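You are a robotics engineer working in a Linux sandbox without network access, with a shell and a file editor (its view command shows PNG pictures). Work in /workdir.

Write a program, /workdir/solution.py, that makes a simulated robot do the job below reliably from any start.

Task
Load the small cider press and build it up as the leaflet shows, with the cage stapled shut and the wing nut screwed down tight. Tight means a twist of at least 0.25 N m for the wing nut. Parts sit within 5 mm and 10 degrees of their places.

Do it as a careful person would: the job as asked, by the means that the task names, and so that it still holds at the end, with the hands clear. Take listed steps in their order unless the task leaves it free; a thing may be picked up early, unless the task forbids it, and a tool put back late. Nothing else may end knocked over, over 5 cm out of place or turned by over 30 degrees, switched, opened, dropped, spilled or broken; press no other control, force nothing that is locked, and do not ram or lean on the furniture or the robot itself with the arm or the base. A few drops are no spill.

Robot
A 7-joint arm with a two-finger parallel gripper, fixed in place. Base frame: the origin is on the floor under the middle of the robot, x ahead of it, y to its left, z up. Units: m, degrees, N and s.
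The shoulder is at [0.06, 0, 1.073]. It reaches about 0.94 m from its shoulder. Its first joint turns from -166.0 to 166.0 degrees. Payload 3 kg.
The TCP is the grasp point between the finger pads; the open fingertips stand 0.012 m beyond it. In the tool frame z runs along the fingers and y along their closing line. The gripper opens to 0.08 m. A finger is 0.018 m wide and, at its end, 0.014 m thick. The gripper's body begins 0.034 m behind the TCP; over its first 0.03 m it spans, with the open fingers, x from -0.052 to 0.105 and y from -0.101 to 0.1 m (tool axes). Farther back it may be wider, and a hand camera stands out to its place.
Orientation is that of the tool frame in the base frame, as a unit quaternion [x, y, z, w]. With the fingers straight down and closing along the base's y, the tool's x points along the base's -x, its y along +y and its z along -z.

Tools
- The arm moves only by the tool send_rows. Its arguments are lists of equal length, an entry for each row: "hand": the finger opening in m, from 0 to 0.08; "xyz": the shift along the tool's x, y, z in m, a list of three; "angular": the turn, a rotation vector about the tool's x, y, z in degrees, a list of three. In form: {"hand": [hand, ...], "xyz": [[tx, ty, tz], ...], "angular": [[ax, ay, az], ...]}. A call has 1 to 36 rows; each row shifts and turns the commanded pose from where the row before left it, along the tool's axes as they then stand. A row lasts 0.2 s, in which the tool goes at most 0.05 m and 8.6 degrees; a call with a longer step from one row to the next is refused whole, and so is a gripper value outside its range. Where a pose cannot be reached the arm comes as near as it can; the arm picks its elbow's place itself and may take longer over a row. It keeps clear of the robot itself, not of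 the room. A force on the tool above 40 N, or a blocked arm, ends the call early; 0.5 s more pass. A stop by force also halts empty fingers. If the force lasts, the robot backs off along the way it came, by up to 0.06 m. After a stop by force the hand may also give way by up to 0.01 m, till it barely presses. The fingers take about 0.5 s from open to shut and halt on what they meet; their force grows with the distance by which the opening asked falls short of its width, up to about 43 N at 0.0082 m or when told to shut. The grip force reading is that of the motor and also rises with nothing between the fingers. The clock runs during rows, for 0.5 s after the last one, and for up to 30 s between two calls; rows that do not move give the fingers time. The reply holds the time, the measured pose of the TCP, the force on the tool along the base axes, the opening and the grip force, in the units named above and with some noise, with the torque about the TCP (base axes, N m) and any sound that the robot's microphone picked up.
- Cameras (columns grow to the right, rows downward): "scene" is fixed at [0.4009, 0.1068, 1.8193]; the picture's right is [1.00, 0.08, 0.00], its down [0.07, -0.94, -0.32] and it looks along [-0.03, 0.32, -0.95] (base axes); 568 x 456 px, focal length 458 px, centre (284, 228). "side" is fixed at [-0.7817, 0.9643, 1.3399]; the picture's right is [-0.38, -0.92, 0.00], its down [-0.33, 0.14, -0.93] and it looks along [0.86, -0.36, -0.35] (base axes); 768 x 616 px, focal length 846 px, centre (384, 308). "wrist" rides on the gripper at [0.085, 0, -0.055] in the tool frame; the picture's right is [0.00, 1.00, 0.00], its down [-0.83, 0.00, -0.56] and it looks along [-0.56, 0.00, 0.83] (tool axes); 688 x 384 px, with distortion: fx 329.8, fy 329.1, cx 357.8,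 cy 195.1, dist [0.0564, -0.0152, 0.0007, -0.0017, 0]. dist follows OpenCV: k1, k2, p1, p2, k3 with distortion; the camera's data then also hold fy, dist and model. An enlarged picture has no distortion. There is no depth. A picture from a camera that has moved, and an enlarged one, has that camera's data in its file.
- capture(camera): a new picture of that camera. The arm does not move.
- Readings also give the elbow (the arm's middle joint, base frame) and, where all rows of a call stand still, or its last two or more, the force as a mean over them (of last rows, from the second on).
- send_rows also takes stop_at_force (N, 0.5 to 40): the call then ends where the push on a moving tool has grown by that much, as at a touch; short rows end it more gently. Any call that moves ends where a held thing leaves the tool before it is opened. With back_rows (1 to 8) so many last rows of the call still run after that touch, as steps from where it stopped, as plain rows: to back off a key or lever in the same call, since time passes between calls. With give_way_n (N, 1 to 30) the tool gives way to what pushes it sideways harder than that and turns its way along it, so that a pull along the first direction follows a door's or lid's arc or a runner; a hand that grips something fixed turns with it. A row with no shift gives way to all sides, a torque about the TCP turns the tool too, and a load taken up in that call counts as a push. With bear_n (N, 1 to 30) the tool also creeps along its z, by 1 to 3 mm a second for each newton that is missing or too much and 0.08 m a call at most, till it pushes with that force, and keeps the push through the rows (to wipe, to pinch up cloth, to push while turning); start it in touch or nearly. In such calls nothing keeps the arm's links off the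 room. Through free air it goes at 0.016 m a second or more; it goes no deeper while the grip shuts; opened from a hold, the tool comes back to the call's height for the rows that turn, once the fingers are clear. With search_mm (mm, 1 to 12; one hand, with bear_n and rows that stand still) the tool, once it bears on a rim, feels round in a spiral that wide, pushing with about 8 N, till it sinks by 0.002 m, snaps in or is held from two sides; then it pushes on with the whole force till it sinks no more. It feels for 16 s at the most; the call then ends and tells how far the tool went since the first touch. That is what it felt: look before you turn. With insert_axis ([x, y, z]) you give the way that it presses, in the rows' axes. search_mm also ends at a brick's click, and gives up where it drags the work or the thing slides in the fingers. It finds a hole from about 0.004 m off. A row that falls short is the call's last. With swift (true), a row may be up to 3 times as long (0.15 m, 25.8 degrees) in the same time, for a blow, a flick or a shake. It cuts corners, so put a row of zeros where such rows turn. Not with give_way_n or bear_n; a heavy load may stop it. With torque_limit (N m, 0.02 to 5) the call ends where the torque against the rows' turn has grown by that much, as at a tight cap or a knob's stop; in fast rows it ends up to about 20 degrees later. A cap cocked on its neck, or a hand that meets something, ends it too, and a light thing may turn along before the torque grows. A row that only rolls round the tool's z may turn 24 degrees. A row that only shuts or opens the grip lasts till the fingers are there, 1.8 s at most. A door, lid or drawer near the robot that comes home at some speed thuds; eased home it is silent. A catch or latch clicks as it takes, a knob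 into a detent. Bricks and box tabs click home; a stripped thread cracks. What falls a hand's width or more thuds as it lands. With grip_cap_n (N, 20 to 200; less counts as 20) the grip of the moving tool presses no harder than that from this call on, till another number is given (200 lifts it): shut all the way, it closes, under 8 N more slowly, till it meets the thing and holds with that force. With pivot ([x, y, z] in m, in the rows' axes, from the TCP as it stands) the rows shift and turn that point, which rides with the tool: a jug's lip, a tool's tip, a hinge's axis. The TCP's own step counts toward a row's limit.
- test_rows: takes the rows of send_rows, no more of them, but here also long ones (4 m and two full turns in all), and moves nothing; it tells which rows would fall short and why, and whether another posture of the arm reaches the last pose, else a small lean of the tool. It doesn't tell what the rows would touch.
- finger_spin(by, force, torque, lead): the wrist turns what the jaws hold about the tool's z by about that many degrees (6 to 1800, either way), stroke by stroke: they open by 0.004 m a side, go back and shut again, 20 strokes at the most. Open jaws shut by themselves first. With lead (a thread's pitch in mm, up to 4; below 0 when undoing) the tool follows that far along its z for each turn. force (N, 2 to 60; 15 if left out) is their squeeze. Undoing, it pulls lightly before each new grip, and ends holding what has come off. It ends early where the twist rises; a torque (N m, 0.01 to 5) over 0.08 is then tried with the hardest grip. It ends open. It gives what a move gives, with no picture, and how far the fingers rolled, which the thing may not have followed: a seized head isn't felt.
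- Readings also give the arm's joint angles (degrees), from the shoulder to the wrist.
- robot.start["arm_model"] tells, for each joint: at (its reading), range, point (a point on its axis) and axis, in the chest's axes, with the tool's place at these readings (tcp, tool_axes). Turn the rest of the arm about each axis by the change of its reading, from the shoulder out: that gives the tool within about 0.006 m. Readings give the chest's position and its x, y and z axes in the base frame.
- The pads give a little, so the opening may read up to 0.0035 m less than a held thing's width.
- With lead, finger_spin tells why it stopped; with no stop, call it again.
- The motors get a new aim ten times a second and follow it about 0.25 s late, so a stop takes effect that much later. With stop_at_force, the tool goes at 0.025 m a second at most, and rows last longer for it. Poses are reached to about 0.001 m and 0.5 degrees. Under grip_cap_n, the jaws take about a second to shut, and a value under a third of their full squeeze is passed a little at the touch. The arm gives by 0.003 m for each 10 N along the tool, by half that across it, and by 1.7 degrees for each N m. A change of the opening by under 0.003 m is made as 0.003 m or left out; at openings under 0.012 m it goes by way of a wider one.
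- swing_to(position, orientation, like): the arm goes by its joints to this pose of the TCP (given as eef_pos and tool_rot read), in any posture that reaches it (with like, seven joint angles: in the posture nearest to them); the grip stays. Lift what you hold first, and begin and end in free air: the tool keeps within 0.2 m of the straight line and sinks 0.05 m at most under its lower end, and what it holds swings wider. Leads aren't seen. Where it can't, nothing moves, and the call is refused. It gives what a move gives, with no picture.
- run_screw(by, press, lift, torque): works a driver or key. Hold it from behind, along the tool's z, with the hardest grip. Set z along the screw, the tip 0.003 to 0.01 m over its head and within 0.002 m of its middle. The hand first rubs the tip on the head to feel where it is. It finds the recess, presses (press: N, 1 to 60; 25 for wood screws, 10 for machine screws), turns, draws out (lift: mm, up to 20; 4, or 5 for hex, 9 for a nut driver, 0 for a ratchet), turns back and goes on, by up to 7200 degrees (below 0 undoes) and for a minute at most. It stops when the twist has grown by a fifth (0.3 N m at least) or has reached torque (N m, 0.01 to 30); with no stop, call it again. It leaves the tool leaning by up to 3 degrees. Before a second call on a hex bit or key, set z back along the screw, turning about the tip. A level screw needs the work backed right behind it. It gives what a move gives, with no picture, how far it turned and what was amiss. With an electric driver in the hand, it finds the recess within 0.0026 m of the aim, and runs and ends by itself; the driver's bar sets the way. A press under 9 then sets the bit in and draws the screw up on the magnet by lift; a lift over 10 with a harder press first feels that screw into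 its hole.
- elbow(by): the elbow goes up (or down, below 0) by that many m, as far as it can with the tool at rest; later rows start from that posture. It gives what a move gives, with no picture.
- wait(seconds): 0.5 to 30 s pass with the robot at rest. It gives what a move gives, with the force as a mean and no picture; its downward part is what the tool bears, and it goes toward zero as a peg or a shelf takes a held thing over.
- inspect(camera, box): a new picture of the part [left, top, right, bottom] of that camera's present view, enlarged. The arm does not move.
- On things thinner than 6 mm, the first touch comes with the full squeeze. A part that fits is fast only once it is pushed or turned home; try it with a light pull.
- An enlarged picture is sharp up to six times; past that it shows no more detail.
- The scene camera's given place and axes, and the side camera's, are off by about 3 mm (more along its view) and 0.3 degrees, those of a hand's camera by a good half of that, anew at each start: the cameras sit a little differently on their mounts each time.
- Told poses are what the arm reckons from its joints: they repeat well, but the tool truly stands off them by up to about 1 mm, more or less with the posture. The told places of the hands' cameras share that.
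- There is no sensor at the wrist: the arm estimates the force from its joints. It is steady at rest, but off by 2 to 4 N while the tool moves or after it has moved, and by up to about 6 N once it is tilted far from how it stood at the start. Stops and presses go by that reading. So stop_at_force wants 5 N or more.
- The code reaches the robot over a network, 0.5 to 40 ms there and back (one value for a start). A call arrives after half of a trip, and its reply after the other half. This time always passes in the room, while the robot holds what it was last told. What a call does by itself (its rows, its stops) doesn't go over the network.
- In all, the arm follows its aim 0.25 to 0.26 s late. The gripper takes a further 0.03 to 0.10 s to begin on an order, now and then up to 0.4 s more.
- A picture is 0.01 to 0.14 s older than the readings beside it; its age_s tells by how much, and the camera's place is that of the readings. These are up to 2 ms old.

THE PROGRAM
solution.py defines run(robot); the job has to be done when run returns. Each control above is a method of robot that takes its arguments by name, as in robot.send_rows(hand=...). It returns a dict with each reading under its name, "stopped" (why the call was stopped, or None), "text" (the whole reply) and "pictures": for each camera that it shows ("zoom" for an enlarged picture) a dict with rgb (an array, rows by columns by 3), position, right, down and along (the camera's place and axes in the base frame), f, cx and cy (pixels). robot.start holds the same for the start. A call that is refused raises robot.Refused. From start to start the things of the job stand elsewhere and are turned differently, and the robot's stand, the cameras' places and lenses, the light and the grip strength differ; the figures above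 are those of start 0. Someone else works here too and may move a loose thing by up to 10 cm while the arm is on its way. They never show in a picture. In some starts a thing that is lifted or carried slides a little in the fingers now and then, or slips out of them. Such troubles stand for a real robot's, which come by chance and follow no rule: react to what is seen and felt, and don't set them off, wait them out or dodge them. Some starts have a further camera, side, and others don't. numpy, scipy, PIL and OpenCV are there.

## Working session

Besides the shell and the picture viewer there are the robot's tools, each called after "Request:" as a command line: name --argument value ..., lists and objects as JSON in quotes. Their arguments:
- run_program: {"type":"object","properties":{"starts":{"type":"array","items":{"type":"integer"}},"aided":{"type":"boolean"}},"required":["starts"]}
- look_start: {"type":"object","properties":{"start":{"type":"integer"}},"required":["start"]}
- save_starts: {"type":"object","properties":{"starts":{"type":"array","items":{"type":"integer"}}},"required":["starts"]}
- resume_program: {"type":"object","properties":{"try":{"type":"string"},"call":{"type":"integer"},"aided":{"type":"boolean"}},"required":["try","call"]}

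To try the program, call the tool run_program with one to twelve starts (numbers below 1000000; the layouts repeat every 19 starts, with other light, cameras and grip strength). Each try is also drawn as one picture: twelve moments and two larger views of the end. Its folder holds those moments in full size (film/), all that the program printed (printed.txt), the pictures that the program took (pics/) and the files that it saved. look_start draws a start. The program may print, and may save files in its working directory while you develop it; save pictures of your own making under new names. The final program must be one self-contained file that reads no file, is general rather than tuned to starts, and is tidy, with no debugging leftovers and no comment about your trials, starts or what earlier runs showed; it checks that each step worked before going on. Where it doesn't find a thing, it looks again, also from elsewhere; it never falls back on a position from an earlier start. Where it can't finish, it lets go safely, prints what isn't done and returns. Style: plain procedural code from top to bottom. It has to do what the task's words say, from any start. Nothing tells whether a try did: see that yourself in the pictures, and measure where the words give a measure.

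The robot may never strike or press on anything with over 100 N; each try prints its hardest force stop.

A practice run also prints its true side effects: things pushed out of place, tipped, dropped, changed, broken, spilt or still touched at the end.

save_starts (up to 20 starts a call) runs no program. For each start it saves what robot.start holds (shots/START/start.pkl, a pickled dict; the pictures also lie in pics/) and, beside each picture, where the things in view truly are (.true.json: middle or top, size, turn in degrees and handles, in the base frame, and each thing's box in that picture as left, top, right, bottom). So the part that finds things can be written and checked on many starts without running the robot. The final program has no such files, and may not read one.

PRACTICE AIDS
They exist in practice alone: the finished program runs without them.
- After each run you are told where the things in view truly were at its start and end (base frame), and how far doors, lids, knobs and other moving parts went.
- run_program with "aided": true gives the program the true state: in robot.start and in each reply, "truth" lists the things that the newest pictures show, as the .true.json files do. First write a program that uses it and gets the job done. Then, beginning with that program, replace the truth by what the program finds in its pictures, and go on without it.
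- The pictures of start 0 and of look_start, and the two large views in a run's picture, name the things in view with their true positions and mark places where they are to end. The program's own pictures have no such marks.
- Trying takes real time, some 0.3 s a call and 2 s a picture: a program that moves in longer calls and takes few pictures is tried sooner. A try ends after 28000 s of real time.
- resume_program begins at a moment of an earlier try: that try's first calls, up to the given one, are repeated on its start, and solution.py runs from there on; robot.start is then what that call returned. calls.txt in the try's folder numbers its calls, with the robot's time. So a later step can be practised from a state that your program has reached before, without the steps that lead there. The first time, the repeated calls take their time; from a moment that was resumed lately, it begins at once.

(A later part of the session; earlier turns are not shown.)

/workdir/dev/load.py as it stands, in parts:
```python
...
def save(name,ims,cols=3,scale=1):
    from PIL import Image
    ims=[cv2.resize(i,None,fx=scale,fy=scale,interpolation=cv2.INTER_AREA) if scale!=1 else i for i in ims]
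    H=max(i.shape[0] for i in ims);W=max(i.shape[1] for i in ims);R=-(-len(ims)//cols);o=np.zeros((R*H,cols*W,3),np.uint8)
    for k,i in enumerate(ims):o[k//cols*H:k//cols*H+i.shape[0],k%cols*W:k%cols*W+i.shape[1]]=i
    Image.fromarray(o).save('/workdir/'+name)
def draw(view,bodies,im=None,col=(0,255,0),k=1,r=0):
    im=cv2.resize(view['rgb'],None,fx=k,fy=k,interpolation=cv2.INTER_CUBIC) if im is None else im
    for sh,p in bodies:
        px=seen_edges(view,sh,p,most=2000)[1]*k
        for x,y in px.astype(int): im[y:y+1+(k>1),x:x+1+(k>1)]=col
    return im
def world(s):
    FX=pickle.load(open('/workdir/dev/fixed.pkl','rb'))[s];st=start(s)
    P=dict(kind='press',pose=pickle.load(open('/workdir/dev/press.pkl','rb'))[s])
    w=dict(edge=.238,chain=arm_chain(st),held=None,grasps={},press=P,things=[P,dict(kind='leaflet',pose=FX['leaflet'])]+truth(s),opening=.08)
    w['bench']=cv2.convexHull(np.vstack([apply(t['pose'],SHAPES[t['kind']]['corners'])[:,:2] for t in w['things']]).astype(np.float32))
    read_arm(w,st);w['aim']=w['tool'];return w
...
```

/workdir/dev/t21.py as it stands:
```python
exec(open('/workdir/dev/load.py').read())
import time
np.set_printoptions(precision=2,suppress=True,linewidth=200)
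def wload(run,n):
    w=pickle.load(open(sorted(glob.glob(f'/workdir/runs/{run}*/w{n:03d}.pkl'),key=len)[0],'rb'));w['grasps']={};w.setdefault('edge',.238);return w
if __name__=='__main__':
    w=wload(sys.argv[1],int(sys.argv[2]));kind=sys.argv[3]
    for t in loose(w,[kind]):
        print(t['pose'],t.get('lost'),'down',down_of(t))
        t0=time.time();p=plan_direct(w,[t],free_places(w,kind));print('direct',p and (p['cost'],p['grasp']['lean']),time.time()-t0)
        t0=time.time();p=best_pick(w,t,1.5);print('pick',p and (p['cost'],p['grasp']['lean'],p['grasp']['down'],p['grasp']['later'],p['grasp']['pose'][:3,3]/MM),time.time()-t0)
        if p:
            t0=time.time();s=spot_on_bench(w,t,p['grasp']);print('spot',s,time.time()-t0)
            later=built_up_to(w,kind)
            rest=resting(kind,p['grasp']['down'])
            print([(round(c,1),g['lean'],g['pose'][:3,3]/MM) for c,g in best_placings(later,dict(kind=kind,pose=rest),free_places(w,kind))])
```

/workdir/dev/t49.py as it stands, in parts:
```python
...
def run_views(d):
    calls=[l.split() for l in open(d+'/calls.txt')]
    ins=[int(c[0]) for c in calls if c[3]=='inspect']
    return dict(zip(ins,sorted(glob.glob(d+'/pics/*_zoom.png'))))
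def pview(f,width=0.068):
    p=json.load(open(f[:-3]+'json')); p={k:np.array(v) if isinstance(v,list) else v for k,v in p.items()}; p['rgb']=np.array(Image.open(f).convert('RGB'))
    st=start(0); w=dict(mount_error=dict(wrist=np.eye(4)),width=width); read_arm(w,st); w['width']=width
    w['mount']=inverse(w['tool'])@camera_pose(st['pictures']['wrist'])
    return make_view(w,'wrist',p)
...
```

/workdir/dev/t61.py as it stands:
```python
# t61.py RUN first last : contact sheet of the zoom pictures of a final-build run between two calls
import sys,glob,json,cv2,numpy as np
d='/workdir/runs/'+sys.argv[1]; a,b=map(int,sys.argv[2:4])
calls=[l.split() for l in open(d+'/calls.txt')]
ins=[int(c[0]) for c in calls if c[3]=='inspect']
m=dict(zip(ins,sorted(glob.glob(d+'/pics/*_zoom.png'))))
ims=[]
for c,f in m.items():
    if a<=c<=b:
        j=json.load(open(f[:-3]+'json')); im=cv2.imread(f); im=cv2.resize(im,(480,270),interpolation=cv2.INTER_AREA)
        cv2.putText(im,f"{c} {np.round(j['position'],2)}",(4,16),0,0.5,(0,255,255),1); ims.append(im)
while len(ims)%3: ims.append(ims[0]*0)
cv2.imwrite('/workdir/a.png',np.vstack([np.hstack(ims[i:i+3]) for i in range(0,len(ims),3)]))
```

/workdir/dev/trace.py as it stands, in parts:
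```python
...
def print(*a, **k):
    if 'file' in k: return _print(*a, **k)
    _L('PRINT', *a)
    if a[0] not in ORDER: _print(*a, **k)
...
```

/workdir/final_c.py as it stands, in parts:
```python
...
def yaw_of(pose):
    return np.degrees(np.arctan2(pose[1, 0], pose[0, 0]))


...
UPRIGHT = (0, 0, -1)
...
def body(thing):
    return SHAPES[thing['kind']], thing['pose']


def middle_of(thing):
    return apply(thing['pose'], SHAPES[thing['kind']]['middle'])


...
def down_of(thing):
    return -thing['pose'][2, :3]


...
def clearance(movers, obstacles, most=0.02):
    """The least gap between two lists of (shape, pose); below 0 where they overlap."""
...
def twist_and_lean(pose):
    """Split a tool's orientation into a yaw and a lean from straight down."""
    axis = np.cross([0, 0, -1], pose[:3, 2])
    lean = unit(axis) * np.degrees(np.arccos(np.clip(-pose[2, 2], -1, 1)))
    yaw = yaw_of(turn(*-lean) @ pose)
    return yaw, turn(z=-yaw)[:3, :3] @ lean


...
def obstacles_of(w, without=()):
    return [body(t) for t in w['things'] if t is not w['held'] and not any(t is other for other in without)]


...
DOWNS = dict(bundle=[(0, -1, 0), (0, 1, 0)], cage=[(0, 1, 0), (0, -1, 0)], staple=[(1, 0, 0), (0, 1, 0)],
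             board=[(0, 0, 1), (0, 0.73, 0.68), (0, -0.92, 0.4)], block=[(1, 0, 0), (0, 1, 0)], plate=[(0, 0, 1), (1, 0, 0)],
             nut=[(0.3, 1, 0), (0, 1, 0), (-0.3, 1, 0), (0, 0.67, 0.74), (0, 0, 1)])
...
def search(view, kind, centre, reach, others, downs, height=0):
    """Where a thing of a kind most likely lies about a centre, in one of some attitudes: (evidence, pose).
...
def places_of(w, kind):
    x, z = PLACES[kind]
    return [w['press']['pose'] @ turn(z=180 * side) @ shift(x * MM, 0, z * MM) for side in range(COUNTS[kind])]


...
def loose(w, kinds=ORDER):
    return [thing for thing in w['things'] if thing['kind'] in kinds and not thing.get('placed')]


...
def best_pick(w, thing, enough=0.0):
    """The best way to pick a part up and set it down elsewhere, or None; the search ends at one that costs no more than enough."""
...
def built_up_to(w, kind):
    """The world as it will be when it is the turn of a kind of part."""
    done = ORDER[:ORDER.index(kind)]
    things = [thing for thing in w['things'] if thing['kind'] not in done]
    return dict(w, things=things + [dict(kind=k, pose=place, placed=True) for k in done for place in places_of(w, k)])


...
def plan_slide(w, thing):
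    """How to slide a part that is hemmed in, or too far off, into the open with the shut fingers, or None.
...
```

View /workdir/a.png

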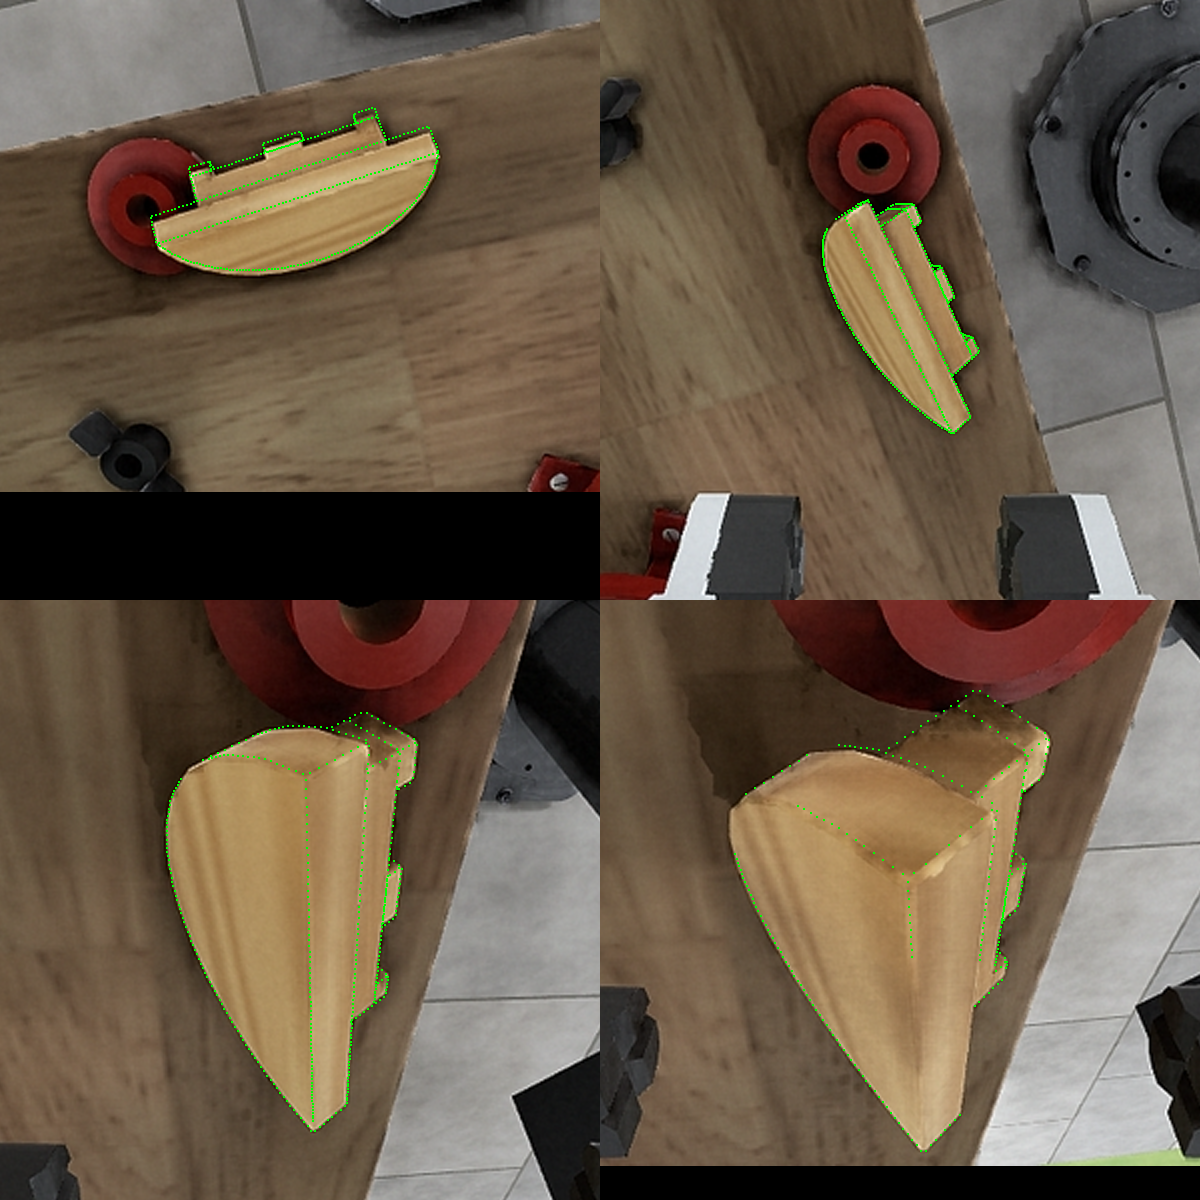

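```bash
cd /workdir; export OMP_NUM_THREADS=1 OPENBLAS_NUM_THREADS=1
sed -n 1,30p dev/t37.py; cat > dev/t64.py <<'E'
exec(open('/workdir/dev/t49.py').read().split("if __name__")[0])
import time
def case117(c=208):
    m=run_views('runs/073_start117')
    w=world(117%19); w=built_up_to(w,'board'); w.update(dropped=True,doubts=0)
    bs=loose(w,['board']); bs[0].update(pose=places_of(w,'board')[0],placed=True); t=bs[1]; t['fell']=True
    v=pview(m[c],.03); e,p=search(v,'board',np.array([.64,.53,.74]),.15,obstacles_of(w,[t]),[UPRIGHT]+DOWNS['board']); t['pose']=p
    return w,t,v,e
if __name__=='__main__':
  ims=[]
  for c in (192,208,210):
    w,t,v,e=case117(c)
    print(c,e,middle_of(t),down_of(t).round(2),yaw_of(t['pose']),'gap to leaflet',clearance([body(t)],[body(w['things'][1])]))
    ims.append(draw(v,[body(t),body(w['things'][1])]))
    t0=time.time(); s=plan_slide(w,t); print(s and (s[0][:3,3],twist_and_lean(s[0]),s[1:]),time.time()-t0, best_pick(w,t,1.5) is not None)
  save('a.png',ims,2)
E
python3 dev/t64.py
```

```text
exec(open('/workdir/dev/t21.py').read().split("if __name__")[0])
def plan_picture(w,extra=(),size=480,span=.9):
    P=w['press']['pose'];im=np.full((size,size,3),255,np.uint8)
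    px=lambda p:((apply(inverse(P),p)[:,:2]*[1,-1]/span+.5)*size).astype(np.int32)
    for (shape,pose),col in [(b,(90,90,90)) for b in obstacles_of(w)]+list(extra):
        for s in shape['solids']: cv2.polylines(im,[cv2.convexHull(px(apply(pose,s)))],True,col,1)
    a=px(np.array([w['chain']['points'][0]]))[0];cv2.circle(im,tuple(a),int(.8/span*size),(0,160,0),1)
    cv2.line(im,(0,int((.5+w['edge']/span)*size)),(size,int((.5+w['edge']/span)*size)),(0,0,255),1)
    return im
if __name__=='__main__':
  ims=[]
  for arg in sys.argv[1:]:
    run,n,kind=arg.split(':');w=wload(run,int(n));extra=[]
    for t in loose(w,[kind]):
        if fallen(t):
            p=best_pick(w,t,1.5);q=plan_push(w,t);print(arg,down_of(t),'r',bearing(w['chain'],middle_of(t))[1],'pick',p and p['cost'],'push',q is not None,len(grasps_of(w,t)))
            extra+=[(body(t),(255,0,0))]+[(b,(0,0,255)) for T in (q or []) for b in fingers(T,0)]+([(b,(0,160,160)) for b in gripper(tool_for(p),p['opening'])] if p else [])
    ims.append(plan_picture(w,extra))
  save('a.png',ims,3)
192 0.78262997 [0.6649187  0.50294137 0.75330136] [0.   0.73 0.68] -31.340959654950115 gap to leaflet 0.004412885823192673
(array([0.71721489, 0.45064517, 0.75643455]), (np.float64(-105.0), array([-1.15630164e-14,  1.70000000e+01,  0.00000000e+00])), (array([-0.03252691,  0.03252691,  0.        ]), False)) 3.0066962242126465 False
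208 0.5232446 [0.6436588  0.52602    0.75330138] [0.   0.73 0.68] -26.23438569974182 gap to leaflet -5.833973757791034e-05
(array([0.69413789, 0.4755409 , 0.75643455]), (np.float64(-105.0), array([-1.15630164e-14,  1.70000000e+01,  0.00000000e+00])), (array([-0.03252691,  0.03252691,  0.        ]), False)) 3.3967387676239014 False
210 0.5605188 [0.64529141 0.5274524  0.75330131] [0.   0.73 0.68] -25.378232703235966 gap to leaflet -0.002392569626793549
(array([0.69479536, 0.47794845, 0.75643455]), (np.float64(-105.0), array([-1.15630164e-14,  1.70000000e+01,  0.00000000e+00])), (array([-0.03252691,  0.03252691,  0.        ]), False)) 3.425414800643921 False
```

View /workdir/a.png

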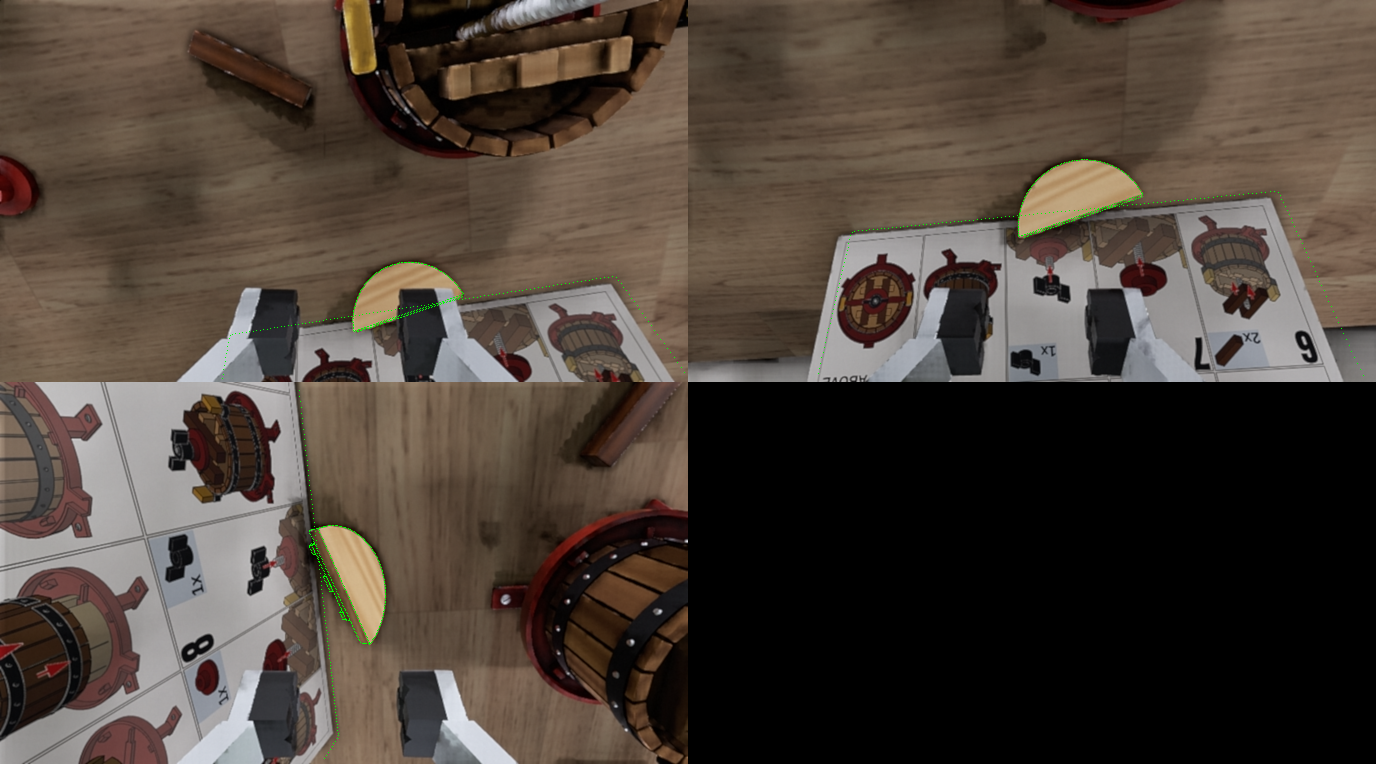

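```bash
cd /workdir; export OMP_NUM_THREADS=1 OPENBLAS_NUM_THREADS=1; cp -r src src_old10; (time timeout 560 python3 dev/t38.py 200:300) 2>&1 | tail -20
```

```text
ok 99 of 100 steps [ 0 32 56  9  1  1]
FAIL 225 plate [ 1. -0. -0.] at [  46. -111.] r 0.55 ERR 19s

real	3m26.372s
user	6m36.897s
sys	0m0.330s
```

```bash
cd /workdir; for f in runs/069_*/log.txt runs/070_*/log.txt runs/071_*/log.txt runs/072_*/log.txt; do if grep -q "LAB drop board" $f; then echo "== $f"; awk '/LAB drop board/{p=1} p' $f | grep "LAB drop\|== pick board\|== bench\|PRINT board\|slide\|found.*board\|PRINT Not" | cut -c1-170 | head -14; fi; done
```

```text
== runs/070_start1/log.txt
[260 506s] LAB drop board row 13 of 16 from press 66 height 169
[268 528s] found v60 [('board', [0.233, 0.545, 0.758], -30, None)]
[268 531s] == pick board [0.383, 0.268, 0.758] at [-19.  25.  32.] lean 17 skew (0, 0) cost 2.9 aside [0. 0. 0.] t 413.9
[285 565s] == bench [0.61 0.31]
[295 587s] == pick board [0.593, 0.278, 0.758] at [-19.  25.  32.] lean 17 skew (0, 0) cost 2.4 aside [0. 0. 0.] t 462.2
[322 639s] == bench [0.62 0.27]
[332 660s] == pick board [0.593, 0.245, 0.758] at [19. 25. 32.] lean 24 skew (0, 0) cost 2.2 aside [0. 0. 0.] t 510.0
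[367 748s] == bench [0.62 0.27]
[373 769s] found v86 [('board', [0.474, 0.255, 0.758], 128, None)]
[373 771s] == pick board [0.474, 0.255, 0.758] at [-19.  25.  32.] lean 24 skew (0, 0) cost 2.4 aside [0. 0. 0.] t 564.5
[400 840s] == bench [0.62 0.27]
[410 872s] == pick board [0.593, 0.244, 0.758] at [19. 25. 32.] lean 17 skew (0, 0) cost 2.5 aside [0. 0. 0.] t 614.2
[446 949s] == bench [0.62 0.27]
[452 967s] found v106 [('board', [0.462, 0.273, 0.758], 106, None)]
== runs/072_start8/log.txt
[197 346s] LAB drop board row 9 of 18 from press 121 height 217
[205 356s] found v44 [('board', [0.824, -0.182, 0.758], 89, None)]
[207 367s] == pick board [0.825, -0.183, 0.758] at [ 0. 25. 32.] lean 0 skew (0, 0) cost 0.8 aside [0. 0. 0.] t 330.3
[216 384s] == bench [ 0.69 -0.25]
[228 400s] == pick board [0.662, -0.249, 0.758] at [19. 25. 32.] lean 17 skew (0, 0) cost 1.4 aside [0. 0. 0.] t 362.8
[250 434s] PRINT board True [-0.2 -0.3  0. ] -0.1
[250 443s] == pick board [0.857, -0.004, 0.758] at [-19.  25.  32.] lean 0 skew (0, 4) cost 3.2 aside [0. 0. 0.] t 398.6
[261 461s] == bench [0.64 0.18]
[262 465s] LAB drop board row 5 of 22 from press 149 height 131
[268 472s] found v59 [('board', [0.856, 0.003, 0.76], 39, None)]
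[268 474s] == pick board [0.856, 0.003, 0.76] at [ 0. 49.  6.] lean -17 skew (0, -8) cost 7.8 aside [0. 0. 0.] t 428.9
[279 486s] == bench [0.63 0.2 ]
[296 516s] found v64 [('board', [0.619, 0.222, 0.758], 30, None)]
[296 518s] == pick board [0.619, 0.222, 0.758] at [19. 25. 32.] lean 17 skew (0, 0) cost 2.1 aside [0. 0. 0.] t 469.9
```

```bash
cd /workdir; cat dev/x_rest.py; ls dev | tr '\n' ' '; cat dev/x_drop.py | head -70; grep -l "at \[ 0. 3[0-9]. 1[0-9].\]" runs/0[3-7]*/log.txt | head
```

```text
# ---- drop lab: topple parts on purpose and let the program right them
import os as _o
def _topple(w, kind, aim):
    aim = unit(np.array(aim, float)); h, a = np.linspace(-1, 1, 2000), 2.39996 * np.arange(2000)
    downs = np.c_[np.sqrt(1 - h ** 2)[:, None] * np.c_[np.cos(a), np.sin(a)], h]
    good = np.vstack([aim, downs]); gentle = kind == 'bundle'
    if gentle: good = downs[(downs @ downs[comes_to_rest(kind, downs) @ aim < 0.95].T).max(1) < np.cos(0.15)]
    options = []
    for thing in loose(w, [kind]):
        if fallen(thing): continue
        for g in grasps_of(w, thing):
            d = [(apply(f, s['corners']) @ good.T).max(0) for s, f in [(SHAPES[kind], np.eye(4))] + gripper(g['pose'], min(.08, g["width"] + .012))]
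            falls = np.max([d[0], d[1] + .01, d[2] + .003, d[3] + .003], axis=0) - d[0]; leans = np.degrees(np.arccos(good @ g['pose'][:3, 2]))
            c = np.where((leans < 85) & (falls < .07), falls / (.01 if gentle else .03) + (leans / (60 if gentle else 80)) ** 2 + (2 if gentle else 6) * np.linalg.norm(good - aim, axis=1), np.inf); i = c.argmin()
            if np.isfinite(c[i]): options.append((c[i] + g['cost'] / 2, thing, g, raised(resting(kind, good[i]), falls[i])))
    for c, thing, g, rel in sorted(options, key=lambda o: o[0])[:120:2]:
        pick = pick_option(w, thing, g)
        if not pick or pick['cost'] > 6: continue
        obs = obstacles_of(w, [thing]); best = (np.inf, None)
        for p in shifts_within(0.5, 0.03) + w['press']['pose'][:3, 3]:
            if 0.45 < bearing(w['chain'], p)[1] < 0.72 and cv2.pointPolygonTest(w['bench'], p[:2], True) > 0.01 and clearance([(SHAPES['plate'], shift(*p))], obs, .07) >= .055:
                for yaw in range(0, 360, 30):
                    spot = shift(*p) @ turn(z=yaw) @ rel; cc = np.linalg.norm(p - middle_of(thing)) * 2
                    if cc < best[0]: best = min(best, (cc + max(tightness(w, spot @ g['pose'] @ shift(z=-b), g["width"] + .012, obs) for b in (0, .06)), spot), key=lambda b: b[0])
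                if best[0] < 1.2: break
        if best[1] is None: continue
        if not pick_up(w, pick): return _topple(w, kind, aim) if not thing.get('lost') else None
        if not travel(w, raised(best[1], .02) @ inverse(thing['in_hand'])): _L('LAB no travel'); stand_clear(w); return None
        move(w, [best[1] @ inverse(thing['in_hand'])], .005, stop_at_force=8); let_go(w, True); thing.update(pose=best[1], lost=True); w['dropped'] = True
        return middle_of(thing)


# ---- lab: stand a staple on the bench and turn the nut on to its wings, then let the program go on
def _lay(w, thing, down):
    kind = thing['kind']; rel = raised(resting(kind, down), .012 * (0 < down[2] < .9 and abs(down_of(thing)[0]) > .15))
    options = [(abs(180 - tilt_of(rel @ g['pose'])) / 60 + g['cost'] / 2, i, g) for i, g in enumerate(grasps_of(w, thing))
               if bench_room(raised(rel, BENCH) @ g['pose'], g['width'] + .008) > -.0005 and tilt_of(rel @ g['pose']) > 100]
    for c, _, g in sorted(options):
        pick = pick_option(w, thing, g)
        if not pick or pick['cost'] > 7: continue
        obs = obstacles_of(w, [thing]); best = (np.inf, None)
        for p in shifts_within(0.4, 0.03) + w['press']['pose'][:3, 3]:
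            if 0.48 < bearing(w['chain'], p)[1] < 0.68 and cv2.pointPolygonTest(w['bench'], p[:2], True) > 0.01 and clearance([(SHAPES['plate'], shift(*p))], obs, .09) >= .07:
                for yaw in range(0, 360, 30):
                    spot = shift(*p) @ turn(z=yaw) @ rel; cc = np.linalg.norm(p - middle_of(thing)) * 2
                    if cc < best[0]: best = min(best, (cc + tightness(w, raised(spot, .001) @ g['pose'], g["width"] + .008, obs), spot), key=lambda b: b[0])
                if best[0] < 1.2: break
        if best[1] is None: continue
        if not pick_up(w, pick) or not lower(w, lambda: best[1], [(0, 0, 22), (0, 0, 6)], False):
            if holding(w): stand_clear(w)
            return print('LAB could not lay', kind)
        let_go(w); thing.update(pose=best[1], lost=True); w['dropped'] = True; look_round(w)
        t = min(loose(w, [kind]), key=lambda t: np.linalg.norm(middle_of(t) - best[1][:3, 3]))
        print('LAB laid', kind, down, 'seen as', down_of(t).round(2), 'off by', round(np.linalg.norm(middle_of(t) - apply(best[1], SHAPES[kind]['middle'])) / MM))
        return t
    print('LAB no way', kind, down)
_next0, _done = next_step, set()
def next_step(w, kind):
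    if kind in ('staple', 'nut') and kind not in _done:
        _done.add(kind); t = loose(w, [kind])[0]
        if kind == 'staple': _lay(w, t, UPRIGHT)
        else:
            if _topple(w, 'nut', (0, 1, 0)) is not None:
                look_round(w); t = loose(w, ['nut'])[0]; print('LAB toppled', down_of(t).round(2))
                for _ in range(3):
                    if t and down_of(t)[2] < .9:
                        t = _lay(w, t, (0, 0, 1) if down_of(t)[2] > .5 else (0, .68 * np.sign(down_of(t)[1]), .73))
        return
    _next0(w, kind)
def screw_down(w, nut):
    nut['placed'] = True; print('LAB nut on spindle')
calib.pkl colour.py ed.py fixed.pkl lab.py lg.sh load.py m2.py mounts.pkl p_all.py p_late.py press.pkl resume.py say.py shapefit.py t1.py t10.py t11.py t12.py t13.py t14.py t15.py t16.py t17.py t18.py t19.py t2.py t20.py t21.py t22.py t23.py t24.py t25.py t26.py t27.py t28.py t29.py t3.py t30.py t31.py t32.py t33.py t34.py t35.py t36.py t37.py t38.py t39.py t4.py t40.py t41.py t42.py t43.py t44.py t45.py t46.py t47.py t48.py t49.py t5.py t50.py t51.py t52.py t53.py t54.py t55.py t56.py t57.py t58.py t59.py t6.py t60.py t61.py t62.py t63.py t64.py t7.py t8.py t9.py t_collect.py trace.py x_drag.py x_drop.py x_edge.py x_elbow.py x_nopress.py x_rest.py x_screw.py x_slip.py x_tip.py x_window.py 

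# ---- drop lab: topple parts on purpose and let the program right them
import os as _o
def _topple(w, kind, aim):
    aim = unit(np.array(aim, float)); h, a = np.linspace(-1, 1, 2000), 2.39996 * np.arange(2000)
    downs = np.c_[np.sqrt(1 - h ** 2)[:, None] * np.c_[np.cos(a), np.sin(a)], h]
    good = np.vstack([aim, downs]); gentle = kind == 'bundle'
    if gentle: good = downs[(downs @ downs[comes_to_rest(kind, downs) @ aim < 0.95].T).max(1) < np.cos(0.15)]
    options = []
    for thing in loose(w, [kind]):
        if fallen(thing): continue
        for g in grasps_of(w, thing):
            d = [(apply(f, s['corners']) @ good.T).max(0) for s, f in [(SHAPES[kind], np.eye(4))] + gripper(g['pose'], min(.08, g["width"] + .012))]
            falls = np.max([d[0], d[1] + .01, d[2] + .003, d[3] + .003], axis=0) - d[0]; leans = np.degrees(np.arccos(good @ g['pose'][:3, 2]))
            c = np.where((leans < 85) & (falls < .07), falls / (.01 if gentle else .03) + (leans / (60 if gentle else 80)) ** 2 + (2 if gentle else 6) * np.linalg.norm(good - aim, axis=1), np.inf); i = c.argmin()
            if np.isfinite(c[i]): options.append((c[i] + g['cost'] / 2, thing, g, raised(resting(kind, good[i]), falls[i])))
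    for c, thing, g, rel in sorted(options, key=lambda o: o[0])[:120:2]:
        pick = pick_option(w, thing, g)
        if not pick or pick['cost'] > 6: continue
        obs = obstacles_of(w, [thing]); best = (np.inf, None)
        for p in shifts_within(0.5, 0.03) + w['press']['pose'][:3, 3]:
            if 0.45 < bearing(w['chain'], p)[1] < 0.72 and cv2.pointPolygonTest(w['bench'], p[:2], True) > 0.01 and clearance([(SHAPES['plate'], shift(*p))], obs, .07) >= .055:
                for yaw in range(0, 360, 30):
                    spot = shift(*p) @ turn(z=yaw) @ rel; cc = np.linalg.norm(p - middle_of(thing)) * 2
                    if cc < best[0]: best = min(best, (cc + max(tightness(w, spot @ g['pose'] @ shift(z=-b), g["width"] + .012, obs) for b in (0, .06)), spot), key=lambda b: b[0])
                if best[0] < 1.2: break
        if best[1] is None: continue
        if not pick_up(w, pick): return _topple(w, kind, aim) if not thing.get('lost') else None
        if not travel(w, raised(best[1], .02) @ inverse(thing['in_hand'])): _L('LAB no travel'); stand_clear(w); return None
        move(w, [best[1] @ inverse(thing['in_hand'])], .005, stop_at_force=8); let_go(w, True); thing.update(pose=best[1], lost=True); w['dropped'] = True
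        return middle_of(thing)
def _truth(kind, at):
    name = dict(bundle='bundle', cage='cage half', board='board', block='press block', plate='plate', nut='nut', staple='cage staple')[kind]
    T = _S.get('truth') or []; T = T.get('things', T) if isinstance(T, dict) else T
    T = [t for t in T if name in t['name']]
    t = min(T, key=lambda t: np.linalg.norm(np.array(t['centre']) - at), default=None)
    return t and (t['centre'], t.get('foot_top_z'), t.get('yaw'))
def build(w):
    for kind, aim in LAB:
        _L('LAB topple', kind, aim); at = _topple(w, kind, aim)
        if at is None: _L('LAB could not'); continue
        for step in range(4):
            if missing_kinds(w) or any(t.get('lost') for t in w['things']): look_round(w)
            thing = min(loose(w, [kind]), key=lambda t: np.linalg.norm(middle_of(t) - at) - fallen(t)); at = middle_of(thing)
            _L('LAB lies', kind, down_of(thing), at.round(3).tolist(), 'truth', _truth(kind, at))
            if not fallen(thing) or step == 3: break
            if not move_aside(w, thing): _L('LAB no way'); break
            at = middle_of(thing)
        print('lab', kind, aim, 'steps', step, 'fallen', fallen(thing))
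```

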